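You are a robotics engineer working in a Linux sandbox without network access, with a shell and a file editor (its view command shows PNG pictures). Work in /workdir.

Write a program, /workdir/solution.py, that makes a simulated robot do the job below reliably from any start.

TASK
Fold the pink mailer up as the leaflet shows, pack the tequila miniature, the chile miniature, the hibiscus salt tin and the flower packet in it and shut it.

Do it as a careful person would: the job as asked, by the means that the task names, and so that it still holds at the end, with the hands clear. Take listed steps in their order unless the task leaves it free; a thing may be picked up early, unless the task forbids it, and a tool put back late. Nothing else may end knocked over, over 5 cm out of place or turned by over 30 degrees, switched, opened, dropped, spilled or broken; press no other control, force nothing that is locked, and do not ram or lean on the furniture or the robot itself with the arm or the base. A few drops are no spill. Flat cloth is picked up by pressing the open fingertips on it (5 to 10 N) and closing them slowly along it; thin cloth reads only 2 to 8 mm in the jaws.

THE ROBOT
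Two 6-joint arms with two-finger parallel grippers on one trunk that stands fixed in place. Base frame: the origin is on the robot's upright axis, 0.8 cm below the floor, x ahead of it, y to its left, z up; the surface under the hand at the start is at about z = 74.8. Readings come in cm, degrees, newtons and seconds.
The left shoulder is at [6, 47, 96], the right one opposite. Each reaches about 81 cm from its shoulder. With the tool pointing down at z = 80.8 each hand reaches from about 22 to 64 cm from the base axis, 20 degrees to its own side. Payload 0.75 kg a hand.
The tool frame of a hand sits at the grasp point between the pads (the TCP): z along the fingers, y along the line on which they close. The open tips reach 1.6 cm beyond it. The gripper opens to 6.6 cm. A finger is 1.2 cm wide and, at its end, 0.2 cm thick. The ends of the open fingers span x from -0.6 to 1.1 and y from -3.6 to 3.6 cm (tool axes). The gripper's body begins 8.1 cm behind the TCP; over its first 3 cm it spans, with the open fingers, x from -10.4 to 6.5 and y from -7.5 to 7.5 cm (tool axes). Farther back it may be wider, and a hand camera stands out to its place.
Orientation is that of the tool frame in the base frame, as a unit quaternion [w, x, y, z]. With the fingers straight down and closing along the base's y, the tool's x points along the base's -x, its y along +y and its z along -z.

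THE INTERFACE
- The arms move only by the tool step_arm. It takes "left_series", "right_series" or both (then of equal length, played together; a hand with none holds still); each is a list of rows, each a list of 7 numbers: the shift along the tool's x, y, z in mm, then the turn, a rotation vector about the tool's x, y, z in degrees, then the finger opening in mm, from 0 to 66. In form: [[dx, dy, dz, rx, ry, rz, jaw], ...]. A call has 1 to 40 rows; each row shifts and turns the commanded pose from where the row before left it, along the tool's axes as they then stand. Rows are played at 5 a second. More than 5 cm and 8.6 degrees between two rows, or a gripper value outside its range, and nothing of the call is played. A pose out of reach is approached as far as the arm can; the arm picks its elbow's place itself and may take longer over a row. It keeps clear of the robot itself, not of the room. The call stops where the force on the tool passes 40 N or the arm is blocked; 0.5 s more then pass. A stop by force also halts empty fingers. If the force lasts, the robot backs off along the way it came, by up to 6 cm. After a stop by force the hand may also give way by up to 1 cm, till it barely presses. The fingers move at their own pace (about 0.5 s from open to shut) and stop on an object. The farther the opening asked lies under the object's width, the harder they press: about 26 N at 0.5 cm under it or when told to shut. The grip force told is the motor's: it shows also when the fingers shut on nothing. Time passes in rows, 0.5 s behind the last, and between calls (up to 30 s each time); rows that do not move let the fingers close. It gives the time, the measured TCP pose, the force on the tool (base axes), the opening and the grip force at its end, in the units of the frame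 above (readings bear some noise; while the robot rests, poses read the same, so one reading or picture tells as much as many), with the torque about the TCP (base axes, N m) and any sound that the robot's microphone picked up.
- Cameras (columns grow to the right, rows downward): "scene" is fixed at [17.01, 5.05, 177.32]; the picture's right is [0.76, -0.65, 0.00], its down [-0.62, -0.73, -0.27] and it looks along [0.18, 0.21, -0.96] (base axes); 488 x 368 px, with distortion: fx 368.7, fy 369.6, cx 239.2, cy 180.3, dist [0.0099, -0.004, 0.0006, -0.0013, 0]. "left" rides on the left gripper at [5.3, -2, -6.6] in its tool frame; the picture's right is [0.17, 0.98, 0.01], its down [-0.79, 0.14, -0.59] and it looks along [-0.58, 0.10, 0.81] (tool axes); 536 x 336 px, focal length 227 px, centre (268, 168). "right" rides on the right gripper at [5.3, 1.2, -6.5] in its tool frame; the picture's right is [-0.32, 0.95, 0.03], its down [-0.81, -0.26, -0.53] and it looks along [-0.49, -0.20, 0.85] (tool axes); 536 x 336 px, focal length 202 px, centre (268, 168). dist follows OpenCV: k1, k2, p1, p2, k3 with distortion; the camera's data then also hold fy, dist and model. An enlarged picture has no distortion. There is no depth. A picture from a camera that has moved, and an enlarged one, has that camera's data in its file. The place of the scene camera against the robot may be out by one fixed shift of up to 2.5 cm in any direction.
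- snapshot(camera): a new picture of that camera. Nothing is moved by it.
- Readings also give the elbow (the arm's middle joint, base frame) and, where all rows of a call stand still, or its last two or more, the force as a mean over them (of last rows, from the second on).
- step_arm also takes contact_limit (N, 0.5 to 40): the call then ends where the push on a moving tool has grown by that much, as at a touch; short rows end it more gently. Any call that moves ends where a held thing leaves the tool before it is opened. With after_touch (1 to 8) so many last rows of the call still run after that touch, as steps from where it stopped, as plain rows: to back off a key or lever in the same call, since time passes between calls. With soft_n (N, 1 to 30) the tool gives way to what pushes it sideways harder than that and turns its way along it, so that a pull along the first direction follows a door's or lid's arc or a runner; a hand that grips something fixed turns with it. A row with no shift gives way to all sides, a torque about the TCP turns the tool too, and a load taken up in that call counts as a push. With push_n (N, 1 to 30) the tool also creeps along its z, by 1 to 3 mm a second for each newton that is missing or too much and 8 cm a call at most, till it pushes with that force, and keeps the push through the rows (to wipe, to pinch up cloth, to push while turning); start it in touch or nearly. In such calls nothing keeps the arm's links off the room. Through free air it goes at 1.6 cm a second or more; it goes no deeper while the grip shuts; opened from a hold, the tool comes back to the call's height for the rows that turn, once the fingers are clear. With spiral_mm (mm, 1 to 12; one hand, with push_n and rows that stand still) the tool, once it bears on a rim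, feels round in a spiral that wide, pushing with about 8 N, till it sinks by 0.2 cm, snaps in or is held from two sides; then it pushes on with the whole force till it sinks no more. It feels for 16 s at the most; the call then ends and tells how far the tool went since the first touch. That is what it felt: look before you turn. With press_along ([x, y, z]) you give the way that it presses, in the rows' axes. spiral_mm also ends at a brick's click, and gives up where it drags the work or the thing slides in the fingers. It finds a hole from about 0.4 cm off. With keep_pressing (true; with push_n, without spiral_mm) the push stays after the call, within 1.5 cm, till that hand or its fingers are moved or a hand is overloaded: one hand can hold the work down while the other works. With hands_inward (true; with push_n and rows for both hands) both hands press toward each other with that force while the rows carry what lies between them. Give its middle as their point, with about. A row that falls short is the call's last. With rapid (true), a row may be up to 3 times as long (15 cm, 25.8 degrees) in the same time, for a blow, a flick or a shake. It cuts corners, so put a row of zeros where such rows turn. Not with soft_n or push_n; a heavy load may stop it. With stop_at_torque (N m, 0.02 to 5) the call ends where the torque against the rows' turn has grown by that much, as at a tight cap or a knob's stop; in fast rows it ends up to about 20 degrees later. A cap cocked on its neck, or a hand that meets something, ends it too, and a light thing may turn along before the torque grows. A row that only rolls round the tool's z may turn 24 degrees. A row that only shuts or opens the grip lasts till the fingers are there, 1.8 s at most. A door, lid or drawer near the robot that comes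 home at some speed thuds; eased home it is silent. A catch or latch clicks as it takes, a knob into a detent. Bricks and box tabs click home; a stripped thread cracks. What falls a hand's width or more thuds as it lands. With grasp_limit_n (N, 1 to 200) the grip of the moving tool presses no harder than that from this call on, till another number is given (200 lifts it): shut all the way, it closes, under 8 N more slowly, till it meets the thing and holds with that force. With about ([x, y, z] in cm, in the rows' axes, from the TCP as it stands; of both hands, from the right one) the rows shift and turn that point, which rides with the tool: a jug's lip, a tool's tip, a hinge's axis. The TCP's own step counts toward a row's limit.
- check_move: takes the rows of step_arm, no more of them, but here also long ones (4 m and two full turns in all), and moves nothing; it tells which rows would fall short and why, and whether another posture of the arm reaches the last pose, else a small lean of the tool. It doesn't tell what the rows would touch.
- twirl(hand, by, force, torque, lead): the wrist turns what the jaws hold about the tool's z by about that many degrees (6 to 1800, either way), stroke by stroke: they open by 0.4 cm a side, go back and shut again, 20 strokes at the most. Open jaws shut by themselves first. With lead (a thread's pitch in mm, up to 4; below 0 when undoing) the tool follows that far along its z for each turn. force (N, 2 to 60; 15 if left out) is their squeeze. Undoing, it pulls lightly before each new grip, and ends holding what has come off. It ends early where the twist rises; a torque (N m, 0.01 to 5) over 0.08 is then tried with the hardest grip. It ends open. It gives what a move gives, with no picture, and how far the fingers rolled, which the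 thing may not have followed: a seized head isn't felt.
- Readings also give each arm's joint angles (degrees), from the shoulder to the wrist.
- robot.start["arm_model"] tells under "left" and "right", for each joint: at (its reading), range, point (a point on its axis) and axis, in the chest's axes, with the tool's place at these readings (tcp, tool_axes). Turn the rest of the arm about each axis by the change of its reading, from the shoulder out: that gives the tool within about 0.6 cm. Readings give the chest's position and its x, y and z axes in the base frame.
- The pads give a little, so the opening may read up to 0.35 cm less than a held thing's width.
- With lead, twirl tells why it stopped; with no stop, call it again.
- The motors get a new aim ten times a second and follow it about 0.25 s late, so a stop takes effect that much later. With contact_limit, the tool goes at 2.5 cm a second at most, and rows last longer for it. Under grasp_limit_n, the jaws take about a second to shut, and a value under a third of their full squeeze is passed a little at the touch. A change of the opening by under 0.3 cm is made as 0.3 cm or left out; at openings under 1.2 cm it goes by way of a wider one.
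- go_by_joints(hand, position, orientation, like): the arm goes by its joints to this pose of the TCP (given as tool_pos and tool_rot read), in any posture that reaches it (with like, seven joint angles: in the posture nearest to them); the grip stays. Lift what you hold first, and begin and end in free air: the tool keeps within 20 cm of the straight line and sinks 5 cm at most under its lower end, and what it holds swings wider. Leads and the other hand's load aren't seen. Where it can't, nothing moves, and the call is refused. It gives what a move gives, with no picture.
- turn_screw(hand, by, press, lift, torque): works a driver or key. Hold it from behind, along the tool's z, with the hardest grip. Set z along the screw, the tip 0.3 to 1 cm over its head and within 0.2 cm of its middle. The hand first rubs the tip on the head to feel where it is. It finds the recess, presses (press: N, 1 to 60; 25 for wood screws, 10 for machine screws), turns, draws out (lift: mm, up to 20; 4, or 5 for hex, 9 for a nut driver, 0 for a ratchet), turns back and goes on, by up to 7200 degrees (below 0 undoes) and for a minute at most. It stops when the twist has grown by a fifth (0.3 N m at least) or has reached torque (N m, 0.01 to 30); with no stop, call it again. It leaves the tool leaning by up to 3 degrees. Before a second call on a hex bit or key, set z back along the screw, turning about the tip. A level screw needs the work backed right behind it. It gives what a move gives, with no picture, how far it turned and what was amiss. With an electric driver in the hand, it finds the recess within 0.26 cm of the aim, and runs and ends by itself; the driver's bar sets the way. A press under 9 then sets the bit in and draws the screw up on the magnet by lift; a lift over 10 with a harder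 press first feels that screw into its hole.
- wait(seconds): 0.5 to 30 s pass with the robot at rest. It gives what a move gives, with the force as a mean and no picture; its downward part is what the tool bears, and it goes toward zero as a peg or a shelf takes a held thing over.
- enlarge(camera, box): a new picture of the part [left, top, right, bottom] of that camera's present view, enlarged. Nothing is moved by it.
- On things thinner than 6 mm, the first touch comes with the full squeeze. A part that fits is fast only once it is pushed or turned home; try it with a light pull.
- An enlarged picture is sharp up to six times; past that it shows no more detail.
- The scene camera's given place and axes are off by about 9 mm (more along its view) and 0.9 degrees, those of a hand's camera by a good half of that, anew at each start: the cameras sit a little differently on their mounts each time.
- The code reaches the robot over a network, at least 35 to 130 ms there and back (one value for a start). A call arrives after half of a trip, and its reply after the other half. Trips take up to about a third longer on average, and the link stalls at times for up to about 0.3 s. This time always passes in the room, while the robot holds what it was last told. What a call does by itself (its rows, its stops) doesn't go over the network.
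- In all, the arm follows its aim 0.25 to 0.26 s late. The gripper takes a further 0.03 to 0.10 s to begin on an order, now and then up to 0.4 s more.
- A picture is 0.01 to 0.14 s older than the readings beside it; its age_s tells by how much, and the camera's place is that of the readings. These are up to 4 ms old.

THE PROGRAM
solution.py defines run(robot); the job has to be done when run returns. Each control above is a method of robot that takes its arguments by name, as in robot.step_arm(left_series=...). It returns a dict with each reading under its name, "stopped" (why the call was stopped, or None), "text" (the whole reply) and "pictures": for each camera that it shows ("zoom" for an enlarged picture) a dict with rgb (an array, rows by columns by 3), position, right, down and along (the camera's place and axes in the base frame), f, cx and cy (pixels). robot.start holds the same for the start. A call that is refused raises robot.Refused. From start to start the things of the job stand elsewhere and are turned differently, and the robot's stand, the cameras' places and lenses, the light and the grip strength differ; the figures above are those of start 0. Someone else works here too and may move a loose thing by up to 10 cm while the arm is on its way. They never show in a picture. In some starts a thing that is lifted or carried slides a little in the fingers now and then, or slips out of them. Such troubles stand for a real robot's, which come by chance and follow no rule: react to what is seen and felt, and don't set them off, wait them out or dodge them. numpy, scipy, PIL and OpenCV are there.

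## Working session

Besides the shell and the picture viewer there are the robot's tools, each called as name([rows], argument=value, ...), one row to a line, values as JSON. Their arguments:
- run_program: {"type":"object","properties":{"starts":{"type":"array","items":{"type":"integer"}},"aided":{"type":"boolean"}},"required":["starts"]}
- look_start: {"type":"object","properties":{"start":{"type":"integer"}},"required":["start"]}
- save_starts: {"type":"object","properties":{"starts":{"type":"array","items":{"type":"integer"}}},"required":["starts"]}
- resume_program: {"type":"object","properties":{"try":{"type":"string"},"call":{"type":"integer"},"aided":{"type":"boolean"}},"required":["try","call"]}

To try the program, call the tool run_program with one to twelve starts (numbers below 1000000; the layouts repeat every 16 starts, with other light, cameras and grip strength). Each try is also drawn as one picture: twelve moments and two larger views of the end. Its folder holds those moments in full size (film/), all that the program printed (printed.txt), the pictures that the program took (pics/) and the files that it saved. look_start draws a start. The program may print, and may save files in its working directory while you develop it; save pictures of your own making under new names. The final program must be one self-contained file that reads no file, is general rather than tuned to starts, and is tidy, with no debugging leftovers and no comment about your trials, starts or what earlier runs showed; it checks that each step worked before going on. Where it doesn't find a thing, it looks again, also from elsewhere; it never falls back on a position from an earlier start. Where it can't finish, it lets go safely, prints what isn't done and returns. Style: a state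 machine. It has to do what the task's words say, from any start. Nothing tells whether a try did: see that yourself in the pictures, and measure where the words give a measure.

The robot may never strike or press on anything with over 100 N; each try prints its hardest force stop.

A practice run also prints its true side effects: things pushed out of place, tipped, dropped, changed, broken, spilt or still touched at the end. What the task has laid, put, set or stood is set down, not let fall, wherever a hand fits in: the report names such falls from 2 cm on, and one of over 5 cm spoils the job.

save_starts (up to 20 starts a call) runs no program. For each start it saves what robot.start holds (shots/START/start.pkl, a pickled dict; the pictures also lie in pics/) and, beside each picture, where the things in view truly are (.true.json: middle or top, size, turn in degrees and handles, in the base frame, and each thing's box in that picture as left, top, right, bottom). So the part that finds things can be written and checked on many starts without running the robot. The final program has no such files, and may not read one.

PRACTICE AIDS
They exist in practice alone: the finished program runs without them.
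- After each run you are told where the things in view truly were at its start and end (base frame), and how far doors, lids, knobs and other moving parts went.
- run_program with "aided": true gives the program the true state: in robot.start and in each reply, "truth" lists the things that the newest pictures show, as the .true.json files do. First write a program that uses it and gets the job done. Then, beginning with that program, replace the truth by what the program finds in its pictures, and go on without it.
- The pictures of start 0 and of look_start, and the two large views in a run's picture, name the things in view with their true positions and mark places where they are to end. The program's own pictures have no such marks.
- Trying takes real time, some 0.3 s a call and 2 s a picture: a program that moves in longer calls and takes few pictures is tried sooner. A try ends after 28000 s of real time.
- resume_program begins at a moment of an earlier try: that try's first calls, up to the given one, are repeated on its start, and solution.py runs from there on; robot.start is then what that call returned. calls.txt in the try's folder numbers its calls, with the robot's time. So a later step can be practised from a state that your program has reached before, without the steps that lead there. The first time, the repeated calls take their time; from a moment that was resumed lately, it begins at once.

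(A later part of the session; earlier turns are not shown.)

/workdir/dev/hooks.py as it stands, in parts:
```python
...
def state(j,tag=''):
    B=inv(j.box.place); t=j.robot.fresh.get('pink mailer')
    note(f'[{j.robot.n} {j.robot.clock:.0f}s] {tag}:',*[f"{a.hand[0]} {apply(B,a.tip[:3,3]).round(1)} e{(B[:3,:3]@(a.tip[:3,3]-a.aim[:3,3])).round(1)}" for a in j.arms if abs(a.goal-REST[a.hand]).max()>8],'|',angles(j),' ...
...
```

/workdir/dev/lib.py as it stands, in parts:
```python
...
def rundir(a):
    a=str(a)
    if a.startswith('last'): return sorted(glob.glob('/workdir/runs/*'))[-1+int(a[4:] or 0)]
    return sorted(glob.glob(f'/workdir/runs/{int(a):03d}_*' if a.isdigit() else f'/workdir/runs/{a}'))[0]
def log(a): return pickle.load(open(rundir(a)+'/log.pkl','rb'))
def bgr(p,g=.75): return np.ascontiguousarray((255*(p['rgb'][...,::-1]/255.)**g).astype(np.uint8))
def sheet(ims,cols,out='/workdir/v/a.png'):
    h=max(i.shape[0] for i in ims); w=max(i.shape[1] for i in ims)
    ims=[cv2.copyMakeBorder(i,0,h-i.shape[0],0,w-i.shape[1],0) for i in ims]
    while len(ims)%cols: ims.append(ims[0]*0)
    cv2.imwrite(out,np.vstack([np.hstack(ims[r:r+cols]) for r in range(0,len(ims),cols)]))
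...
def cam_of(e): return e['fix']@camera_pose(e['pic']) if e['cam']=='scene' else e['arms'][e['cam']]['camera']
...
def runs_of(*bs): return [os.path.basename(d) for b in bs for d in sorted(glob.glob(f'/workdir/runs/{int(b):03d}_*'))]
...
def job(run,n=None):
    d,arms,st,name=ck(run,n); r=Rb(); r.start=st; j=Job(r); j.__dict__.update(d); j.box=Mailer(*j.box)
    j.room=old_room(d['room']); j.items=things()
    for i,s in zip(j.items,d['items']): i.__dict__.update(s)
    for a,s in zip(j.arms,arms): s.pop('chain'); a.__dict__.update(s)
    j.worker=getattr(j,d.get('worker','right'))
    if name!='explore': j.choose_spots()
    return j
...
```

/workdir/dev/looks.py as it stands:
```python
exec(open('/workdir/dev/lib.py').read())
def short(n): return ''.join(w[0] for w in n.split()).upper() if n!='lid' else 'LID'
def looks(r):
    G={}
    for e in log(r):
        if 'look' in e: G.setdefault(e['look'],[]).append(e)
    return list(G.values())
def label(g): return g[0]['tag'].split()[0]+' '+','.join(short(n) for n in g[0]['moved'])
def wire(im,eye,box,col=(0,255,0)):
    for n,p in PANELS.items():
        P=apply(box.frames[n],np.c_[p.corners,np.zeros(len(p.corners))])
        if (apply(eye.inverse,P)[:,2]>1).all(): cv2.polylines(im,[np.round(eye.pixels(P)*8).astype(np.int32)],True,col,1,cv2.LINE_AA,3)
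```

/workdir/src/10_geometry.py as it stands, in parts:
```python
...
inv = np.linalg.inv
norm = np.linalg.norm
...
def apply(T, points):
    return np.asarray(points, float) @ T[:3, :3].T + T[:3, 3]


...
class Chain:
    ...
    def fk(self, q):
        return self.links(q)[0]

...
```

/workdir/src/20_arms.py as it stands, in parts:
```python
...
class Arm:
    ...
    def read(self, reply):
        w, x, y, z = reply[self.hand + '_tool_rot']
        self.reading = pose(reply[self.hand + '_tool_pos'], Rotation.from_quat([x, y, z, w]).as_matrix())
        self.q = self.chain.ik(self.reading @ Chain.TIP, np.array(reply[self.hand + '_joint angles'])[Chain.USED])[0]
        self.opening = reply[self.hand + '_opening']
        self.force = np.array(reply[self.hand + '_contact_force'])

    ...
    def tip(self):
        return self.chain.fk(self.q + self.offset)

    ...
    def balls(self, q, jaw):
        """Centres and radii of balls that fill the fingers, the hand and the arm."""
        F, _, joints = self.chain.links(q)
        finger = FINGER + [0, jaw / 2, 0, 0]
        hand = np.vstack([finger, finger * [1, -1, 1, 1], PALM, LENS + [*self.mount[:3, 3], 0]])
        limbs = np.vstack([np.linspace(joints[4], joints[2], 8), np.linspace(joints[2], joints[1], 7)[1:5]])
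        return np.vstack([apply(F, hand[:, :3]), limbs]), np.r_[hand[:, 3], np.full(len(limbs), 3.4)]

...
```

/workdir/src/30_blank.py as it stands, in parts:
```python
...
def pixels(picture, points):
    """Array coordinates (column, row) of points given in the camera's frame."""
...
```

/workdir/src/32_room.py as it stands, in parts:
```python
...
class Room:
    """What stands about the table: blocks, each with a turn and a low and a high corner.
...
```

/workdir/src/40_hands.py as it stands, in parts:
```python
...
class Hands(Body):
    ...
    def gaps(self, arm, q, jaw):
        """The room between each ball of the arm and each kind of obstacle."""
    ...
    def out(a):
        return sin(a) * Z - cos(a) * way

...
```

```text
truly, parts that move: pink mailer right wall top turns from 90 (shut) to 0 (open) degrees: 0 at the start, 0 to 99.6 on the way, 92 at the end; pink mailer right inner wall turns from 90 (shut) to 0 (open) degrees: 0 at the start, -3.8 to 109.5 on the way, 87.4 at the end; pink mailer right outer wall turns from 90 (shut) to 0 (open) degrees: -0 at the start, -0 to 90.5 on the way, 89.6 at the end; pink mailer right front ear turns from 90 (shut) to 0 (open) degrees: -0 at the start, -19.4 to 154.8 on the way, 89.5 at the end; pink mailer right back ear turns from 90 (shut) to 0 (open) degrees: 0 at the start, -11.1 to 144.3 on the way, 89.5 at the end; pink mailer front wall turns from 90 (shut) to 0 (open) degrees: 0 at the start, 0 to 144.8 on the way, 89.1 at the end; pink mailer back wall turns from 90 (shut) to 0 (open) degrees: -0 at the start, -0 to 141.3 on the way, 91.2 at the end; pink mailer right lid wing turns from 90 (shut) to 0 (open) degrees: 0 at the start, -0.6 to 90.1 on the way, 89 at the end

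start 245: the program ran to its end; ended at 1021 s after 591 calls; force stops 0; side effects: none; picture: runs/096_start245/film.png
truly, at the start (base frame, cm): pink mailer middle [35.3, 15.9, 74.5], turned -137.0 degrees; tequila miniature middle [23.3, -16.3, 75.3], turned -89.0 degrees; pink mailer inside top [35.6, 15.7, 74.6], turned -137.0 degrees; chile miniature middle [29.8, 41.2, 75.3], turned -125.0 degrees; hibiscus salt tin middle [46.4, 44.7, 75.2], turned -153.0 degrees; flower packet middle [48.7, -14.7, 75.3], turned -135.0 degrees; pink mailer left front ear middle [38.2, 30.6, 74.5], turned to -0.0 degrees (shut 90.0, open 0.0); pink mailer front wall middle [29.3, 22.5, 74.5], turned to 0.0 degrees (shut 90.0, open 0.0); pink mailer left outer wall middle [44.8, 24.7, 74.5], turned to -0.0 degrees (shut 90.0, open 0.0); pink mailer left wall top middle [47.3, 27.0, 74.5], turned to 0.0 degrees (shut 90.0, open 0.0); pink mailer right back ear middle [32.4, 1.3, 74.5], turned to 0.0 degrees (shut 90.0, open 0.0); pink mailer left inner wall middle [49.7, 29.2, 74.5], turned to 0.0 degrees (shut 90.0, open 0.0); pink mailer right wall top middle [23.3, 4.9, 74.5], turned to 0.0 degrees (shut 90.0, open 0.0); pink mailer right inner wall middle [20.9, 2.7, 74.5], turned to 0.0 degrees (shut 90.0, open 0.0); pink mailer right outer wall middle [25.8, 7.2, 74.5], turned to -0.0 degrees (shut 90.0, open 0.0); pink mailer right lid wing middle [39.3, -4.6, 74.5], turned to 0.0 degrees (shut 90.0, open 0.0)
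truly, at the end (base frame, cm): pink mailer middle [36.2, 6.8, 74.5], turned -94.0 degrees; pink mailer right wall top middle [35.5, -2.7, 80.6], turned to 90.8 degrees (shut 90.0, open 0.0); pink mailer left wall top middle [36.9, 16.3, 80.6], turned to 82.7 degrees (shut 90.0, open 0.0); pink mailer right front ear middle [32.1, -2.4, 77.4], turned to 89.5 degrees (shut 90.0, open 0.0); pink mailer left outer wall middle [36.9, 16.6, 77.5], turned to 89.6 degrees (shut 90.0, open 0.0); pink mailer right outer wall middle [35.4, -3.0, 77.5], turned to 89.5 degrees (shut 90.0, open 0.0); pink mailer right lid wing middle [35.5, -1.9, 78.1], turned to 89.0 degrees (shut 90.0, open 0.0); pink mailer left inner wall middle [36.9, 15.9, 77.7], turned to 96.6 degrees (shut 90.0, open 0.0); pink mailer right inner wall middle [35.5, -2.3, 77.6], turned to 88.6 degrees (shut 90.0, open 0.0); vodka bottle middle [36.3, -59.8, 93.2], turned -138.0 degrees; pink mailer lid middle [36.2, 6.8, 80.3], turned to 91.1 degrees (shut 90.0, open 0.0); pink mailer front wall middle [30.3, 7.3, 77.5], turned to 89.2 degrees (shut 90.0, open 0.0); pink mailer tuck flap middle [30.6, 7.2, 77.4], turned to 88.5 degrees (shut 90.0, open 0.0)
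truly, parts that move: pink mailer left front ear turns from 90 (shut) to 0 (open) degrees: -0 at the start, -20.8 to 152.9 on the way, 89.5 at the end; pink mailer front wall turns from 90 (shut) to 0 (open) degrees: 0 at the start, 0 to 145.3 on the way, 89.2 at the end; pink mailer left outer wall turns from 90 (shut) to 0 (open) degrees: -0 at the start, -0 to 90.4 on the way, 89.6 at the end; pink mailer left wall top turns from 90 (shut) to 0 (open) degrees: 0 at the start, -1.3 to 98.8 on the way, 82.7 at the end; pink mailer right back ear turns from 90 (shut) to 0 (open) degrees: 0 at the start, -18.5 to 149.2 on the way, 89.5 at the end; pink mailer left inner wall turns from 90 (shut) to 0 (open) degrees: 0 at the start, 0 to 100.5 on the way, 96.6 at the end; pink mailer right wall top turns from 90 (shut) to 0 (open) degrees: 0 at the start, 0 to 99.8 on the way, 90.8 at the end; pink mailer right inner wall turns from 90 (shut) to 0 (open) degrees: 0 at the start, -0.8 to 108.1 on the way, 88.6 at the end

start 246: the program ran to its end; ended at 1037 s after 607 calls; force stops 0; side effects: none; picture: runs/096_start246/film.png
truly, at the start (base frame, cm): pink mailer middle [33.6, 8.9, 74.7], turned -71.0 degrees; tequila miniature middle [23.4, -11.4, 75.5], turned 0.0 degrees; pink mailer inside top [34.0, 9.0, 74.9], turned -71.0 degrees; chile miniature middle [33.5, 52.5, 75.5], turned 29.0 degrees; hibiscus salt tin middle [56.0, 29.7, 75.4], turned 24.0 degrees; flower packet middle [50.0, -9.4, 75.5], turned -162.0 degrees; pink mailer right outer wall middle [37.9, -3.3, 74.7], turned to -0.0 degrees (shut 90.0, open 0.0); pink mailer right wall top middle [39.0, -6.5, 74.7], turned to 0.0 degrees (shut 90.0, open 0.0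); pink mailer right front ear middle [29.3, -5.5, 74.7], turned to -0.0 degrees (shut 90.0, open 0.0); pink mailer right inner wall middle [40.1, -9.7, 74.7], turned to 0.0 degrees (shut 90.0, open 0.0); pink mailer right back ear middle [45.9, 0.3, 74.7], turned to 0.0 degrees (shut 90.0, open 0.0); pink mailer front wall middle [25.2, 5.9, 74.7], turned to 0.0 degrees (shut 90.0, open 0.0); pink mailer back wall middle [42.1, 11.8, 74.7], turned to -0.0 degrees (shut 90.0, open 0.0); pink mailer left lid wing middle [46.8, 25.1, 74.7], turned to 0.0 degrees (shut 90.0, open 0.0); pink mailer left back ear middle [37.9, 23.2, 74.7], turned to 0.0 degrees (shut 90.0, open 0.0); pink mailer right lid wing middle [54.1, 4.4, 74.7], turned to 0.0 degrees (shut 90.0, open 0.0)
truly, at the end (base frame, cm): pink mailer middle [36.9, 6.6, 74.7], turned -95.0 degrees; pink mailer left wall top middle [37.6, 16.1, 80.9], turned to 80.8 degrees (shut 90.0, open 0.0); pink mailer right wall top middle [36.1, -2.9, 80.9], turned to 86.0 degrees (shut 90.0, open 0.0); pink mailer left outer wall middle [37.7, 16.4, 77.8], turned to 89.6 degrees (shut 90.0, open 0.0); pink mailer right front ear middle [32.8, -2.6, 77.7], turned to 89.5 degrees (shut 90.0, open 0.0); pink mailer left lid wing middle [37.6, 15.3, 78.4], turned to 89.0 degrees (shut 90.0, open 0.0); pink mailer left inner wall middle [37.6, 15.7, 77.9], turned to 98.4 degrees (shut 90.0, open 0.0); pink mailer right outer wall middle [36.1, -3.2, 77.8], turned to 89.6 degrees (shut 90.0, open 0.0); pink mailer right lid wing middle [36.2, -2.1, 78.4], turned to 89.0 degrees (shut 90.0, open 0.0); pink mailer right inner wall middle [36.2, -2.5, 77.9], turned to 93.3 degrees (shut 90.0, open 0.0); pink mailer lid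 middle [36.9, 6.6, 80.6], turned to 91.1 degrees (shut 90.0, open 0.0); pink mailer front wall middle [31.0, 7.1, 77.8], turned to 89.2 degrees (shut 90.0, open 0.0); pink mailer tuck flap middle [31.3, 7.0, 77.7], turned to 88.5 degrees (shut 90.0, open 0.0); vodka bottle middle [37.6, -61.4, 93.8], turned -117.0 degrees
truly, parts that move: pink mailer right outer wall turns from 90 (shut) to 0 (open) degrees: -0 at the start, -0 to 90.4 on the way, 89.6 at the end; pink mailer right wall top turns from 90 (shut) to 0 (open) degrees: 0 at the start, -0.9 to 99 on the way, 86 at the end; pink mailer right front ear turns from 90 (shut) to 0 (open) degrees: -0 at the start, -18.5 to 153.1 on the way, 89.5 at the end; pink mailer right inner wall turns from 90 (shut) to 0 (open) degrees: 0 at the start, 0 to 104.9 on the way, 93.3 at the end; pink mailer right back ear turns from 90 (shut) to 0 (open) degrees: 0 at the start, -15.4 to 143.5 on the way, 89.5 at the end; pink mailer front wall turns from 90 (shut) to 0 (open) degrees: 0 at the start, 0 to 144.4 on the way, 89.2 at the end; pink mailer back wall turns from 90 (shut) to 0 (open) degrees: -0 at the start, -0 to 143.2 on the way, 91.2 at the end; pink mailer left lid wing turns from 90 (shut) to 0 (open) degrees: 0 at the start, -0.1 to 90.8 on the way, 89 at the end

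start 247: the program ran to its end; ended at 1121 s after 656 calls; force stops 1, the hardest at 40 N; side effects: none; picture: runs/096_start247/film.png
truly, at the start (base frame, cm): pink mailer middle [33.4, 22.6, 74.2], turned 26.0 degrees; tequila miniature middle [28.2, -13.4, 74.9], turned 95.0 degrees; pink mailer inside top [33.3, 23.0, 74.3], turned 26.0 degrees; chile miniature middle [54.7, -4.3, 74.9], turned -71.0 degrees; hibiscus salt tin middle [42.5, 49.0, 75.0], turned 180.0 degrees; flower packet middle [57.8, 48.2, 74.9], turned 40.0 degrees; pink mailer right lid wing middle [35.3, 43.4, 74.2], turned to 0.0 degrees (shut 90.0, open 0.0); pink mailer left front ear middle [26.5, 9.3, 74.2], turned to -0.0 degrees (shut 90.0, open 0.0); pink mailer tuck flap middle [21.8, 46.0, 74.2], turned to -0.0 degrees (shut 90.0, open 0.0); pink mailer lid middle [25.6, 38.5, 74.2], turned to -0.0 degrees (shut 90.0, open 0.0); pink mailer right back ear middle [40.4, 35.9, 74.2], turned to 0.0 degrees (shut 90.0, open 0.0); pink mailer back wall middle [29.5, 30.6, 74.2], turned to -0.0 degrees (shut 90.0, open 0.0); pink mailer front wall middle [37.4, 14.6, 74.2], turned to 0.0 degrees (shut 90.0, open 0.0); pink mailer left outer wall middle [21.9, 16.9, 74.2], turned to -0.0 degrees (shut 90.0, open 0.0); pink mailer left wall top middle [18.9, 15.3, 74.2], turned to -0.0 degrees (shut 90.0, open 0.0); pink mailer left inner wall middle [15.9, 13.9, 74.2], turned to -0.0 degrees (shut 90.0, open 0.0)
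truly, at the end (base frame, cm): pink mailer middle [36.7, 6.8, 74.2], turned -91.0 degrees; pink mailer left wall top middle [36.8, 16.3, 80.3], turned to 88.5 degrees (shut 90.0, open 0.0); pink mailer right wall top middle [36.5, -2.8, 80.3], turned to 84.7 degrees (shut 90.0, open 0.0); pink mailer left outer wall middle [36.9, 16.6, 77.3], turned to 89.5 degrees (shut 90.0, open 0.0); pink mailer right front ear middle [33.2, -2.7, 77.2], turned to 89.5 degrees (shut 90.0, open 0.0); pink mailer left front ear middle [33.5, 16.3, 77.2], turned to 89.5 degrees (shut 90.0, open 0.0); pink mailer left lid wing middle [36.9, 15.5, 77.8], turned to 89.0 degrees (shut 90.0, open 0.0); pink mailer left inner wall middle [36.8, 15.9, 77.3], turned to 90.9 degrees (shut 90.0, open 0.0); pink mailer right outer wall middle [36.5, -3.1, 77.3], turned to 89.6 degrees (shut 90.0, open 0.0); pink mailer right lid wing middle [36.5, -2.0, 77.8], turned to 89.0 degrees (shut 90.0, open 0.0); pink mailer right inner wall middle [36.5, -2.4, 77.4], turned to 94.6 degrees (shut 90.0, open 0.0); pink mailer lid middle [36.7, 6.8, 80.1], turned to 91.1 degrees (shut 90.0, open 0.0); pink mailer front wall middle [30.7, 6.9, 77.2], turned to 89.2 degrees (shut 90.0, open 0.0); vodka bottle middle [49.0, -54.6, 92.3], turned -134.0 degrees; pink mailer tuck flap middle [31.0, 6.9, 77.1], turned to 88.5 degrees (shut 90.0, open 0.0)
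truly, parts that move: pink mailer right lid wing turns from 90 (shut) to 0 (open) degrees: 0 at the start, 0 to 90.7 on the way, 89 at the end; pink mailer left front ear turns from 90 (shut) to 0 (open) degrees: -0 at the start, -10.3 to 154.5 on the way, 89.5 at the end; pink mailer tuck flap turns from 90 (shut) to 0 (open) degrees: -0 at the start, -11.1 to 119.6 on the way, 88.5 at the end; pink mailer lid turns from 90 (shut) to 0 (open) degrees: -0 at the start, -16.5 to 91.1 on the way, 91.1 at the end; pink mailer right back ear turns from 90 (shut) to 0 (open) degrees: 0 at the start, -7.8 to 140 on the way, 89.5 at the end; pink mailer back wall turns from 90 (shut) to 0 (open) degrees: -0 at the start, -0 to 139.8 on the way, 91.2 at the end; pink mailer front wall turns from 90 (shut) to 0 (open) degrees: 0 at the start, 0 to 141.2 on the way, 89.2 at the end; pink mailer left outer wall turns from 90 (shut) to 0 (open) degrees: -0 at the start, -0 to 90.4 on the way, 89.5 at the end
clear: the tequila miniature is not where it was
place: stopped in row 11 (left hand): the force on the tool passed its limit at 40 N (the readings are from after the stop); the commanded pose is now the measured one
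```

```bash
cd /workdir; grep -n "" runs/096_start237/out.txt | sed -n '/=== wings/,$p' | cut -c1-330 | head -30; echo; grep -B9 -A7 "TROUBLE raise_side" runs/096_start237/out.txt | cut -c1-170
```

```text
169:=== wings at call 544, 920s, cpu 99
170:  wings [0.18, 0.18]
171:[551] wings:  | [ 0.  -0.1 -0.3] 0.68 | err -0.13 +0.07 +0.1 
172:  wings [0.19, 0.19]
173:[555] wings: LID=48 LLW=90 RLW=90 | [ 0.2 -0.1 -1.7] 0.50 | err -0.03 +0.12 -0.1 LID+54
174:=== tuck at call 555, 936s, cpu 100
175:   >> 558 left hand out of reach, approached as far as the arm can: row 4 (row 4: the arm would meet the robot's body; short by 0.3 cm and 0.0 degrees)
176:TROUBLE tuck a pose is out of reach
177:   >> 561 left hand out of reach, approached as far as the arm can: row 1 (row 1: the arm would meet the robot's body; short by 2.7 cm and 0.0 degrees)
178:TROUBLE recovering a pose is out of reach
179:   >> 564 left hand out of reach, approached as far as the arm can: row 1 (row 1: the arm would meet the robot's body; short by 2.7 cm and 0.0 degrees)
180:TROUBLE recovering a pose is out of reach
181:   >> 567 left hand out of reach, approached as far as the arm can: row 1 (row 1: the arm would meet the robot's body; short by 2.8 cm and 0.0 degrees)
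182:TROUBLE recovering a pose is out of reach
183:=== tuck at call 567, 950s, cpu 100
184:[570] tuck:  | [ 0.1 -0.   0.1] 0.53 | err +0.03 +0.07 -0.1 LID+54
185:   >> 571 left hand out of reach, approached as far as the arm can: row 1 (row 1: the arm would meet the robot's body; short by 3.0 cm and 0.0 degrees)
186:TROUBLE tuck a pose is out of reach
187:   >> 574 left hand out of reach, approached as far as the arm can: row 1 (row 1: the arm would meet the robot's body; short by 2.8 cm and 0.0 degrees)
188:TROUBLE recovering a pose is out of reach
189:   >> 577 left hand out of reach, approached as far as the arm can: row 1 (row 1: the arm would meet the robot's body; short by 2.7 cm and 0.0 degrees)
190:TROUBLE recovering a pose is out of reach
191:   >> 580 left hand out of reach, approached as far as the arm can: row 1 (row 1: the arm would meet the robot's body; short by 2.8 cm and 0.0 degrees)
192:TROUBLE recovering a pose is out of reach
193:=== tuck at call 580, 961s, cpu 102
194:[583] tuck:  | [ 0.  -0.   0.1] 0.54 | err +0.05 +0.06 -0.0 LID+54
195:   >> 584 left hand out of reach, approached as far as the arm can: row 1 (row 1: the arm would meet the robot's body; short by 3.1 cm and 0.0 degrees)
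196:TROUBLE tuck a pose is out of reach
197:   >> 587 left hand out of reach, approached as far as the arm can: row 1 (row 1: the arm would meet the robot's body; short by 2.8 cm and 0.0 degrees)
198:TROUBLE recovering a pose is out of reach

[285] steady: BW=87 | [-0.1  0.5 -0. ] 0.74 | err +0.14 -0.02 -0.1 
[292] fold_ear: RBE=84 | [-0.1 -0.  -0. ] 0.74 | err +0.06 +0.01 -0.0 
=== raise_side at call 292, 509s, cpu 51
  land [-0.62 -0.13]
  edge [ 0.07 -0.14]
  seat [ 0.07 -0.13]
  up [3.12 4.73] -0.73
[303] raise_edge: RWT=6 RIW=9 | [-0.7 -0.  -1.4] 0.75 | err +0.05 +0.01 +0.1 RWT-4 RIW+5
   >> 306 stopped in row 8 (right hand): the force on the tool passed its limit at 53 N (the readings are from after the stop); the commanded pose is now the measured one
TROUBLE raise_side stopped in row 8 (right hand): the force on the tool passed its limit at 53 N (the readings are from after the stop); the commanded pose is now the mea
[313] recover: LOW=-1 LWT=0 LIW=1 ROW=1 RWT=6 RIW=8 | [0.3 0.1 0.3] 0.74 | err +0.08 -0.02 +0.1 RWT-4 RIW+4
[317] recover: LOW=-0 LWT=-1 LIW=2 ROW=0 RWT=6 RIW=9 | [0.  0.  0.2] 0.76 | err +0.04 +0.05 +0.2 RWT-4 RIW+5
[324] raise_side: ROW=34 RWT=27 RIW=28 | [-0.3  0.3  0.2] 0.67 | err +0.10 +0.03 +0.2 RIW+14
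  iron [ 8.7  -0.98  6.08] [ 0.1 -5.1 19.8]
[330] raise_side: RFE=90 RBE=90 ROW=92 RWT=74 RIW=20 | [-0.1  0.   0.2] 0.71 | err -0.08 +0.04 +0.2 RWT-11 RIW+9
=== roll_side at call 330, 593s, cpu 78
  wall 0.82 [ 9.85 -1.49  1.35]
```

```bash
cd /workdir && sed -n 1,60p src/20_arms.py; grep -n "def ik" -A28 src/10_geometry.py
```

```text
# ---------------------------------------------------------------- the arms

FREE = np.zeros(3)
STIFFNESS = vec(65, 350, 300, 50, 70, 15)    # N m per radian
REST = {'left': vec(8, -15, 105, 0, 88, 0), 'right': vec(52, -15, 100, 0, 88, 0)}

# Balls (x, y, z, radius) that fill a finger and the rest of a hand, from the point between the fingertips.
FINGER = np.array([(side * x, y, z, r) for side in (-1, 1) for x, y, z, r in (
    (0.3, 0.2, -0.3, 0.3), (0.5, 0.4, -1.2, 0.5), (0.75, 0.7, -2.5, 0.7), (1.1, 1.1, -4.1, 0.9), (1.5, 1.4, -6, 1.1), (1.8, 1.3, -8, 1.3))])
PALM = np.array([(x, y, -11.2, 1.7) for x in (-1.9, 1.6) for y in (-6, -3, 0, 3, 6)]
                + [(-5, 0, -14, 2), (-8.4, 0, -13, 2.7), (-10.2, 0, -14.8, 2.6), (0, 0, -15, 3.6), (0, 0, -18.5, 3.2)])
LENS = np.array([(0, 0, -0.5, 1.4), (-0.5, 0, -3, 1.8)])
LIMBS = 12                                                  # balls along the forearm and the upper arm
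STEM = vec(11, 10.4, 8.4, 7, 6, 5.5, 5.5, 5.5, 5.5, 5.5)    # radii of balls from the arm's foot to its elbow


class Arm:
    """One arm: its calibration, what it was last told and where it is."""

    def __init__(self, hand, start):
        self.hand = hand
        self.side = -1 if hand == 'left' else 1
        self.chain = Chain(start['arm_model'][hand], np.array(start['chest position']))
        self.shoulder = self.chain.points[1]
        self.offset = np.zeros(6)                             # true joint angles less read ones
        self.mount_error = np.zeros(6)
        self.play = vec(0.25, 0.62, 0.42, 0.22, 0.15, 0.3)    # how far friction holds a joint back
        self.bias = vec(0, -0.3, 0.05, 0.1, -0.1, -0.05)      # how far it sags
        self.lead = np.zeros(6)                               # share of the play taken up, -1 to 1
        self.push = FREE
        self.jaw = 6.6
        self.duty = None                                      # the row by which it holds the mailer
        self.ground = 0                                       # how far above its known height it last felt the table
        self.read(start)
        self.mount = inv(self.chain.fk(self.q)) @ camera_pose(start['pictures'][hand])
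        self.resync()

    def read(self, reply):
        w, x, y, z = reply[self.hand + '_tool_rot']
        self.reading = pose(reply[self.hand + '_tool_pos'], Rotation.from_quat([x, y, z, w]).as_matrix())
        self.q = self.chain.ik(self.reading @ Chain.TIP, np.array(reply[self.hand + '_joint angles'])[Chain.USED])[0]
        self.opening = reply[self.hand + '_opening']
        self.force = np.array(reply[self.hand + '_contact_force'])

    def resync(self):
        self.told, self.goal = self.reading, self.q + self.offset
        self.lead, self.push = np.zeros(6), FREE

    @property
    def tip(self):
        return self.chain.fk(self.q + self.offset)

    @property
    def aim(self):
        return self.chain.fk(self.goal)

    @property
    def parked(self):
165:    def ik(self, T, q):
166-        """Joint angles near q that reach T, and what they miss it by."""
167-        for _ in range(30):
168-            F, axes, points = self.links(q)
169-            miss = np.r_[T[:3, 3] - F[:3, 3], 20 * cv2.Rodrigues(T[:3, :3] @ F[:3, :3].T)[0][:, 0]]
170-            if norm(miss) < 0.005:
171-                break
172-            J = np.vstack([np.cross(axes, F[:3, 3] - points).T, 20 * axes.T])
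173-            step = np.degrees(J.T @ np.linalg.solve(J @ J.T + 0.2 * np.eye(6), miss))
174-            q = np.clip(q + step * min(1, 25 / abs(step).max()), self.low, self.high)
175-        return q, norm(miss)
```

```bash
cd /workdir && cat src/32_room.py | sed -n 1,40p; cat > /tmp/q.py <<'E'
exec(open('/workdir/dev/lib.py').read())
r='096_start237'; j=job(r,555); M=pickle.load(open(rundir(r)+'/mot.pkl','rb'))
print(j.left.shoulder,j.right.shoulder,j.table,j.box.state[:3],j.left.offset)
for m in M:
    m=m[0]
    if 550<m['n']<=561:
        q=m['q']; c,rad=j.left.balls(q,1); lo,hi=np.array(Room.TRUNK)
        d=norm(np.maximum(np.maximum(lo-c,c-hi),0),axis=1)-rad; g=j.gaps(j.left,q,1)
        print(m['n'],q,'trunk',d.min().round(1),d.argmin(),c[d.argmin()],'own',g['own arm'].min().round(1),g['own arm'].argmin(), j.left.chain.fk(q)[:3,3])
for r in runs_of(91,93,96):
    try:
        n=[int(l.split()[4][:-1]) for l in open(rundir(r)+'/out.txt') if l.startswith('=== tuck')][0]
    except IndexError: continue
    j=job(r,n); M=pickle.load(open(rundir(r)+'/mot.pkl','rb')); out=[]
    for k,arm in enumerate(j.arms):
        D=[]
        for m in M:
            m=m[k]
            if n-12<m['n']<n+25:
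                c,rad=arm.balls(m['q'],1); D.append((j.gaps(arm,m['q'],1)['own arm'].min(),(norm(np.maximum(np.maximum(lo-c,c-hi),0),axis=1)-rad).min(),m['q'][2]))
        out.append(np.r_[np.min(D,0)[:2],np.max(D,0)[2]].round(1))
    print(r,j.left.shoulder.round(1),round(j.table,1),j.box.state[:3].round(1),*out)
E
python3 /tmp/q.py
```

```text
# ---------------------------------------------------------------- the room

class Room:
    """What stands about the table: blocks, each with a turn and a low and a high corner.

    Until it has been mapped, the room is taken to be narrow."""

    TRUNK = ((-20, -58, 77), (17.5, 58, 83.5))
    # The back bar on the right, with its steps and bottles: (from x, how far from the table's end, top).
    BAR = ((-99, 0, 83), (49, 0, 98), (64, 0, 140), (52, 9, 135), (32, 17, 112))

    def __init__(self, turn=0, near=25, right=-21, left=58, leaflet=(0, (57, -99, 0), (199, 99, 105))):
        self.turn, self.near, self.right, self.left = turn, near, right, left
        blocks = [(0, *self.TRUNK), (turn, (-99, left, 0), (199, 199, 199)), leaflet]
        blocks += [(turn, (x, -199, 0), (199, right - back, top)) for x, back, top in self.BAR]
        self.axes = np.array([rot(Z * block[0]) for block in blocks])
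        self.low, self.high = (np.array([block[i] for block in blocks], float)[:, None] for i in (1, 2))

    def distances(self, points):
        local = points @ self.axes
        beyond = np.maximum(self.low - local, local - self.high)
        return (norm(np.maximum(beyond, 0), axis=2) + np.minimum(beyond.max(2), 0)).min(0)

    def inland(self, points):
        """How far behind the table's near edge the points lie."""
        return points @ rot(Z * self.turn)[:, 0] - self.near


def map_room(views, box):
    """The table's edges and the leaflet, from where the views show bare table."""
    grid = lattice(np.arange(6, 80, 0.5), np.arange(-36, 72, 0.5), box.place[2, 3] - CARD)
    bare = box.distances(grid.reshape(-1, 3)).min(0).reshape(grid.shape[:2]) < 1
    blank = bare.copy()
    for view in views:
        seen = sample(cv2.blur(view.tones, (3, 3)), view.pixels(grid))
        bare |= view.shows(grid) & (seen[..., 1] < 0.1) & (seen[..., 0] > -0.45)
    bare = cv2.morphologyEx(bare.astype(np.uint8), cv2.MORPH_OPEN, np.ones((4, 4)))
    labels = cv2.connectedComponents(bare, connectivity=4)[1]
[ 5.99 46.99 96.  ] [  5.99 -47.01  96.  ] 73.08221335279694 [ 35.49   6.43 -90.95] [-1.44  0.18  0.06  1.34  3.39  2.87]
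552 [ 75.92  29.28 124.12 -90.41  53.59 146.89] trunk 0.9 40 [20.17 12.82 83.11] own 18.9 33 [32.23 13.26 80.83]
556 [ 75.89  29.28 124.12 -90.39  53.59 146.7 ] trunk 0.9 40 [20.19 12.84 83.11] own 18.9 33 [32.25 13.28 80.83]
557 [ 75.91  29.3  124.09 -90.08  53.93 146.71] trunk 0.9 40 [20.22 12.88 83.12] own 18.8 33 [32.29 13.4  80.88]
558 [ 80.33  26.88 125.31 -85.39  56.27 144.88] trunk -1.0 40 [17.67 12.84 84.24] own 17.7 33 [29.75 13.35 82.06]
559 [ 80.36  26.42 125.74 -84.87  56.19 144.83] trunk -0.9 40 [17.58 13.05 84.37] own 17.5 33 [29.65 13.63 82.13]
560 [ 80.38  26.45 125.84 -84.99  56.22 144.76] trunk -1.0 40 [17.57 13.11 84.33] own 17.4 33 [29.64 13.67 82.1 ]
561 [ 80.38  26.45 125.84 -84.99  56.22 144.76] trunk -1.0 40 [17.57 13.11 84.33] own 17.4 33 [29.64 13.67 82.1 ]
091_start212 [ 6. 47. 96.] 74.3 [ 36.1   6.5 -89.2] [ 11.3   0.9 141.5] [ 17.4   2.  115.9]
091_start213 [ 6. 47. 96.] 74.2 [ 36.    6.8 -88.9] [ 10.3   2.  142.7] [ 17.5   2.1 115.3]
091_start214 [ 6. 47. 96.] 74.5 [ 36.7   6.1 -90.5] [ 10.7   2.6 142.7] [ 17.4   2.4 114.6]
091_start215 [ 6. 47. 96.] 73.9 [ 36.    6.  -88.8] [ 11.3   1.5 142. ] [ 17.5   2.  116.4]
091_start216 [ 6. 47. 96.] 74.3 [ 36.3   6.7 -89.5] [ 10.4   2.1 143.3] [ 17.2   1.9 113.9]
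091_start217 [ 6. 47. 96.] 74.2 [ 35.6   6.5 -90.2] [ 11.5   2.6 141.8] [ 17.1   1.2 115.1]
091_start218 [ 6. 47. 96.] 74.4 [ 36.5   6.3 -89.6] [ 12.3   1.8 141.6] [ 17.4   1.5 114.6]
091_start219 [ 6. 47. 96.] 74.4 [ 36.3   6.7 -89. ] [  9.7   1.6 144.2] [ 17.    2.9 116.5]
091_start220 [ 6. 47. 96.] 73.8 [ 36.3   6.2 -91.1] [ 11.7   0.4 142.5] [ 16.6   2.7 115.6]
091_start221 [ 6. 47. 96.] 73.0 [ 36.5   6.2 -91. ] [ 12.4   0.8 141.1] [ 17.3   1.7 115.6]
091_start222 [ 6. 47. 96.] 73.9 [ 36.1   6.5 -88.8] [ 11.    1.4 142.8] [ 17.5   1.4 115.9]
091_start223 [ 6. 47. 96.] 73.7 [ 36.8   6.8 -90.4] [ 11.6   1.  144.2] [ 17.7   1.7 112.7]
093_start227 [ 6. 47. 96.] 73.5 [ 36.3   6.2 -88.2] [ 11.    1.  141.9] [ 17.5   0.6 116.3]
093_start229 [ 6. 47. 96.] 74.1 [ 35.8   7.1 -86.7] [  9.7   1.6 143.1] [ 17.7   1.8 114.2]
093_start230 [ 6. 47. 96.] 74.6 [ 35.8   6.3 -89.5] [ 10.5   1.7 141.4] [ 17.3   2.5 116.9]
093_start233 [ 6. 47. 96.] 74.3 [ 36.1   6.4 -90.1] [ 11.4   2.4 143.1] [ 17.1   1.3 115. ]
096_start236 [ 6. 47. 96.] 73.8 [ 36.2   6.5 -90.3] [ 11.2   0.3 143.1] [ 16.5   1.6 115.5]
096_start237 [ 6. 47. 96.] 73.1 [ 35.5   6.4 -91. ] [ 17.4  -1.  125.8] [ 17.2   2.4 100.4]
096_start238 [ 6. 47. 96.] 73.9 [ 36.3   6.9 -89.1] [ 11.1   1.3 142.9] [ 17.4   1.7 115.7]
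096_start239 [ 6. 47. 96.] 73.7 [ 36.4   6.1 -90.3] [ 11.8   0.7 142.3] [ 17.7   1.  116.1]
096_start241 [ 6. 47. 96.] 75.0 [ 36.7   6.8 -90.5] [ 11.9   1.6 143.4] [ 17.6   2.8 113. ]
096_start242 [ 6. 47. 96.] 74.8 [ 35.8   6.9 -89. ] [  9.8   2.7 143.5] [ 17.2   2.6 115.7]
096_start243 [ 6. 47. 96.] 73.4 [ 36.4   6.3 -91.3] [ 11.4   1.7 142.6] [ 17.5   0.7 115.5]
096_start244 [ 6. 47. 96.] 74.3 [ 36.6   6.3 -91.7] [ 11.7   1.5 142.1] [ 17.5   2.3 115.6]
096_start245 [ 6. 47. 96.] 74.1 [ 36.1   6.7 -89.5] [ 10.5   2.  142.2] [ 17.6   1.6 115.9]
096_start246 [ 6. 47. 96.] 74.5 [ 36.5   6.5 -89.7] [ 10.5   2.5 142.4] [ 17.4   3.1 114.3]
096_start247 [ 6. 47. 96.] 74.0 [ 36.    6.7 -88.2] [ 10.7   1.3 142.8] [ 17.4   1.2 115.7]
```

```bash
cd /workdir && grep -vE "^\[|confirm|===" runs/096_start240/out.txt | cut -c1-150 | head -36; grep -E "^\[.*place" runs/096_start240/out.txt | head -4 | cut -c1-120; echo; grep -B7 -A3 "TROUBLE" runs/096_start242/out.txt | cut -c1-120; echo; grep -B7 -A3 "TROUBLE place" runs/096_start247/out.txt | cut -c1-120; echo; grep -B5 "TROUBLE" runs/096_start241/out.txt | cut -c1-120; grep -h "grasp flower" runs/0[89]*/out.txt | awk '{print $4}' | sort -n | tr '\n' ' '
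```

```text
cal [42.32 23.54 74.97  0.    0.   86.09] [1.2 1.9 1.9 0.8 4.1 1.  1.7 1.9 2.5]
cal [42.35 23.57 74.97  0.    0.   86.13] [1.2 1.9 1.9 0.8 4.1 1.  1.7 1.9 2.5]
cal [42.25 23.4  74.89  0.    0.   86.08] [0.6 1.8 2.4 0.9 2.9 1.6 1.7 2.6 1.5 1.1 1.7 0.8 2.  1.4 2.  1.3 1.3 1.3]
cal [42.25 23.39 74.89  0.    0.   86.08] [0.6 1.8 2.4 0.9 2.9 1.6 1.6 2.6 1.5 1.  1.7 0.8 2.  1.4 2.  1.3 1.3 1.3]
room 0.0 17.1 -30.0 63.0 [62.67 -7.8   0.  ] [199.    36.23 105.  ]
locate [('teq', 0.85, array([ 31. , -17.5])), ('chi', 0.83, array([24.3, 41.6])), ('hib', 0.85, array([53.8, -7.1])), ('flo', 0.77, array([60.7, 42. ]
aside flower packet [ 60.7   42.03 -13.  ] 1.9
  to [ 59.5  43.  -73. ]
  grasp flower packet 4.59
TROUBLE clear there is no clear way for the flower packet
aside hibiscus salt tin [53.8 -7.1  0. ] 2.85
  to [ 55.  -12.5   0. ]
  grasp hibiscus salt tin 4.77
  down 4.77 [-0.09  0.31 -0.03  0.25  0.11  0.3 ]
aside tequila miniature [  30.99  -17.55 -161.  ] 2.47
  to [ 44.5 -21.5 169. ]
  grasp tequila miniature 4.07
  down 4.07 [ 0.02 -0.22 -0.11 -0.51 -0.01  0.34]
aside chile miniature [  24.31   41.55 -154.  ] 2.0
  to [  25.    47.5 -154. ]
  grasp chile miniature 4.14
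  down 4.14 [-0.32  0.3   0.29  0.65  1.04  0.19]
slot (-9.2, 3.1, 0, 0, 90, 90, 0) (24, np.float64(0.9758649847294603))
  tap 1.29 [-8.98  2.92  0.28]
  tap 1.29 [-9.08  2.9   0.4 ]
  tap 1.29 [-9.38  2.98  0.2 ]
  tap 1.29 [-9.39  2.88  0.36]
  tap 1.29 [-9.25  2.83  0.39]
  tap 1.29 [-9.01  2.94  0.33]
  tap 1.29 [-9.31  2.85  0.41]
  tap 1.29 [-9.49  2.96  0.35]
  tap 1.29 [-8.9   2.98  0.39]
TROUBLE place the fingertips miss the slot
slot (-9.2, 3.1, 0, 0, 90, 90, 0) (24, np.float64(0.9758649135321378))
  tap 1.29 [-9.21  2.93  0.26]
  tap 1.29 [-9.11  3.04  0.34]
[145] place:  | [-0.  -0.1  0.4] 0.80 | err +0.04 -0.12 +0.2 
[156] place:  | [-0. -0.  0.] 0.79 | err +0.03 -0.12 +0.3 
[167] place:  | [-0. -0. -0.] 0.79 | err +0.02 -0.12 +0.3 
[178] place:  | [ 0. -0.  0.] 0.79 | err +0.03 -0.13 +0.3 

  seat [-0.16 -0.27]
  up [3.73 4.33] -1.21
[215] raise_edge: FW=0 | [-0.   0.2  0.4] 0.87 | err -0.05 -0.12 -0.0 
  land [-0.42 -0.2 ]
  edge [-0.12 -0.22]
  seat [-0.11 -0.21]
   >> 223 stopped in row 6 (left hand): the force on the tool passed its limit at 40 N (the readings are from after the 
TROUBLE front_wall stopped in row 6 (left hand): the force on the tool passed its limit at 40 N (the readings are from a
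[230] recover: FW=1 | [-0.   0.4  0.9] 0.87 | err -0.07 -0.11 +0.0 
[234] recover: FW=1 | [ 0.1  0.  -0.2] 0.85 | err -0.01 -0.08 -0.1 
[238] front_wall:  | [-0. -0.  0.] 0.87 | err -0.02 -0.09 -0.1 

  hauled 0.0 [-9.19  3.19 -0.19]
[130] haul:  | [ 0.2  0.2 -0.1] 0.82 | err -0.09 -0.01 +0.1 
  hauled 0.1 [-9.16  3.16 -0.12]
[134] haul:  | [ 0.   0.2 -0.1] 0.83 | err -0.05 -0.06 -0.0 
  hauled 0.1 [-9.1   3.17 -0.12]
  hold 2 -3 [47.075948368592364, 42, 0] 4.56
   >> 141 stopped in row 11 (left hand): the force on the tool passed its limit at 40 N (the readings are from after the
TROUBLE place stopped in row 11 (left hand): the force on the tool passed its limit at 40 N (the readings are from after
[148] recover:  | [0.  0.  0.2] 0.79 | err -0.07 -0.06 -0.0 
[152] recover:  | [ 0.  -0.  -0.1] 0.85 | err -0.05 -0.11 -0.2 
=== lift_lid at call 154, 258s, cpu 28

=== pack at call 492, 838s, cpu 85
pack flower packet [39.6 54.8 97. ] 2.81
  confirm flo 0.82 [ 0.  -0.2 -2. ]
  confirm flo 0.81 [-0.1  0.1  2. ]
  grasp flower packet 5.11
TROUBLE pack the flower packet is not between the fingers
--
locate [('flo', 0.88, array([39.7, 54.9]))]
pack flower packet [39.7 54.9 96. ] 2.81
  confirm flo 0.82 [-0.2 -0.1  2. ]
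  confirm flo 0.81 [ 0.1 -0.  -2. ]
  grasp flower packet 6.26
TROUBLE pack the flower packet is not between the fingers
4.12 4.12 4.13 4.14 4.14 4.16 4.19 4.2 4.22 4.22 4.23 4.23 4.24 4.26 4.26 4.27 4.27 4.28 4.28 4.29 4.3 4.32 4.33 4.33 4.34 4.34 4.34 4.36 4.36 4.36 4.45 4.45 4.47 4.48 4.48 4.49 4.5 4.52 4.53 4.53 4.54 4.55 4.56 4.59 4.6 4.6 4.6 4.62 4.62 4.63 4.67 4.71 5.11 6.26 
```

```bash
cd /workdir && cat > /tmp/p.py <<'E'
exec(open('/workdir/dev/looks.py').read())
ims=[]
for r in ('096_start240','096_start238'):
    j=job(r); L=[e for e in log(r) if e['cam']=='left' and e['tag'].startswith('place')]
    print(r,j.left.offset,j.left.mount_error,j.left.play,j.left.bias,j.table)
    for e in L[:1]:
        s=6; C=inv(cam_of(e)); B=e['fit'][0]; tip=e['arms']['left']['tip']; u=pixels(e['pic'],apply(C,tip[:3,3])); x0,y0=(u-[60,60]).astype(int)
        im=cv2.resize(bgr(e['pic'])[y0:y0+100,x0:x0+120],None,fx=s,fy=s,interpolation=cv2.INTER_CUBIC)
        def dot(p,col): cv2.circle(im,tuple(((pixels(e['pic'],apply(C,p))-[x0,y0]+.5)*s).astype(int)),3,col,-1)
        dot(tip[:3,3],(0,255,255)); t=apply(inv(B),tip[:3,3]); print(t)
        for y in (2,3.1,4.2): dot(apply(B,(np.sign(t[0])*9.2,np.sign(t[1])*y,0)),(0,255,0))
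        ims.append(im)
sheet(ims,2)
E
python3 /tmp/p.py; for r in runs/09[136]_*; do echo ${r#runs/} $(grep "  tap" $r/out.txt | head -5 | awk '{gsub(/[\[\]]/,""); printf "%s:%s  ", $2,$5}'); done; grep -n "9\.[0-9]" src/30_blank.py | head
```

```text
096_start240 [ 0.23  0.35 -0.03 -1.71  0.98  1.24] [-0.06 -0.55 -0.   -0.22  0.12 -0.06] [0.32 0.1  0.1  0.1  0.1  0.31] [ 0.06 -0.95  0.61  0.27 -0.61  0.11] 74.58826424765624
[9.24 3.01 2.57]
096_start238 [-0.56 -0.09  0.05  2.34 -0.18 -0.63] [0.17 0.34 1.15 0.32 0.17 0.11] [0.3  0.41 0.19 0.14 0.1  0.21] [ 0.14 -0.5   0.36  0.23 -0.25  0.15] 73.91621993392693
[9.38 2.63 1.92]
091_start212 0.0:-0.24
091_start213 0.04:-0.21
091_start214 0.0:-0.52
091_start215 0.0:-0.17
091_start216 0.0:-0.07
091_start217 1.26:0.03 1.29:0.05 0.0:-0.23
091_start218 0.0:-0.18
091_start219 0.0:-0.21
091_start220 1.26:0.08 1.19:0.07 0.0:-0.18
091_start221 0.0:-0.26
091_start222 0.0:-0.11
091_start223 0.0:-0.09
093_start227 0.0:-0.24
093_start229 0.0:-0.2
093_start230 0.0:-0.33
093_start233 0.0:-0.19
096_start236 0.0:-0.14
096_start237 1.27:-0.04 0.0:-0.33
096_start238 0.05:-0.13
096_start239 0.0:-0.09
096_start240 1.29:0.28 1.29:0.4 1.29:0.2 1.29:0.36 1.29:0.39
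096_start241 0.0:-0.23
096_start242 1.32:0. 0.0:-0.26
096_start243 0.0:-0.25
096_start244 0.02:-0.13
096_start245 0.0:-0.25
096_start246 0.0:-0.33
096_start247 0.0:-0.19
6:    (0, -10.97), (0.55, -11.12), (0.97, -11.55), (1.12, -12.08), (9.6, -12.08), (9.6, -11.9), (12.58, -11.72),
10:    (12.58, 11.72), (9.6, 11.9), (9.6, 12.18), (8.85, 12.18), (8.85, 12.45), (9.65, 12.58), (10.3, 12.87),
12:    (8.33, 23.7), (8.33, 27), (8.15, 27.9), (7.6, 28.6), (7.1, 28.95), (6.2, 29.2)]
15:         for x in (-9.27, 9.27) for y in (-3.13, 3.13)]
```

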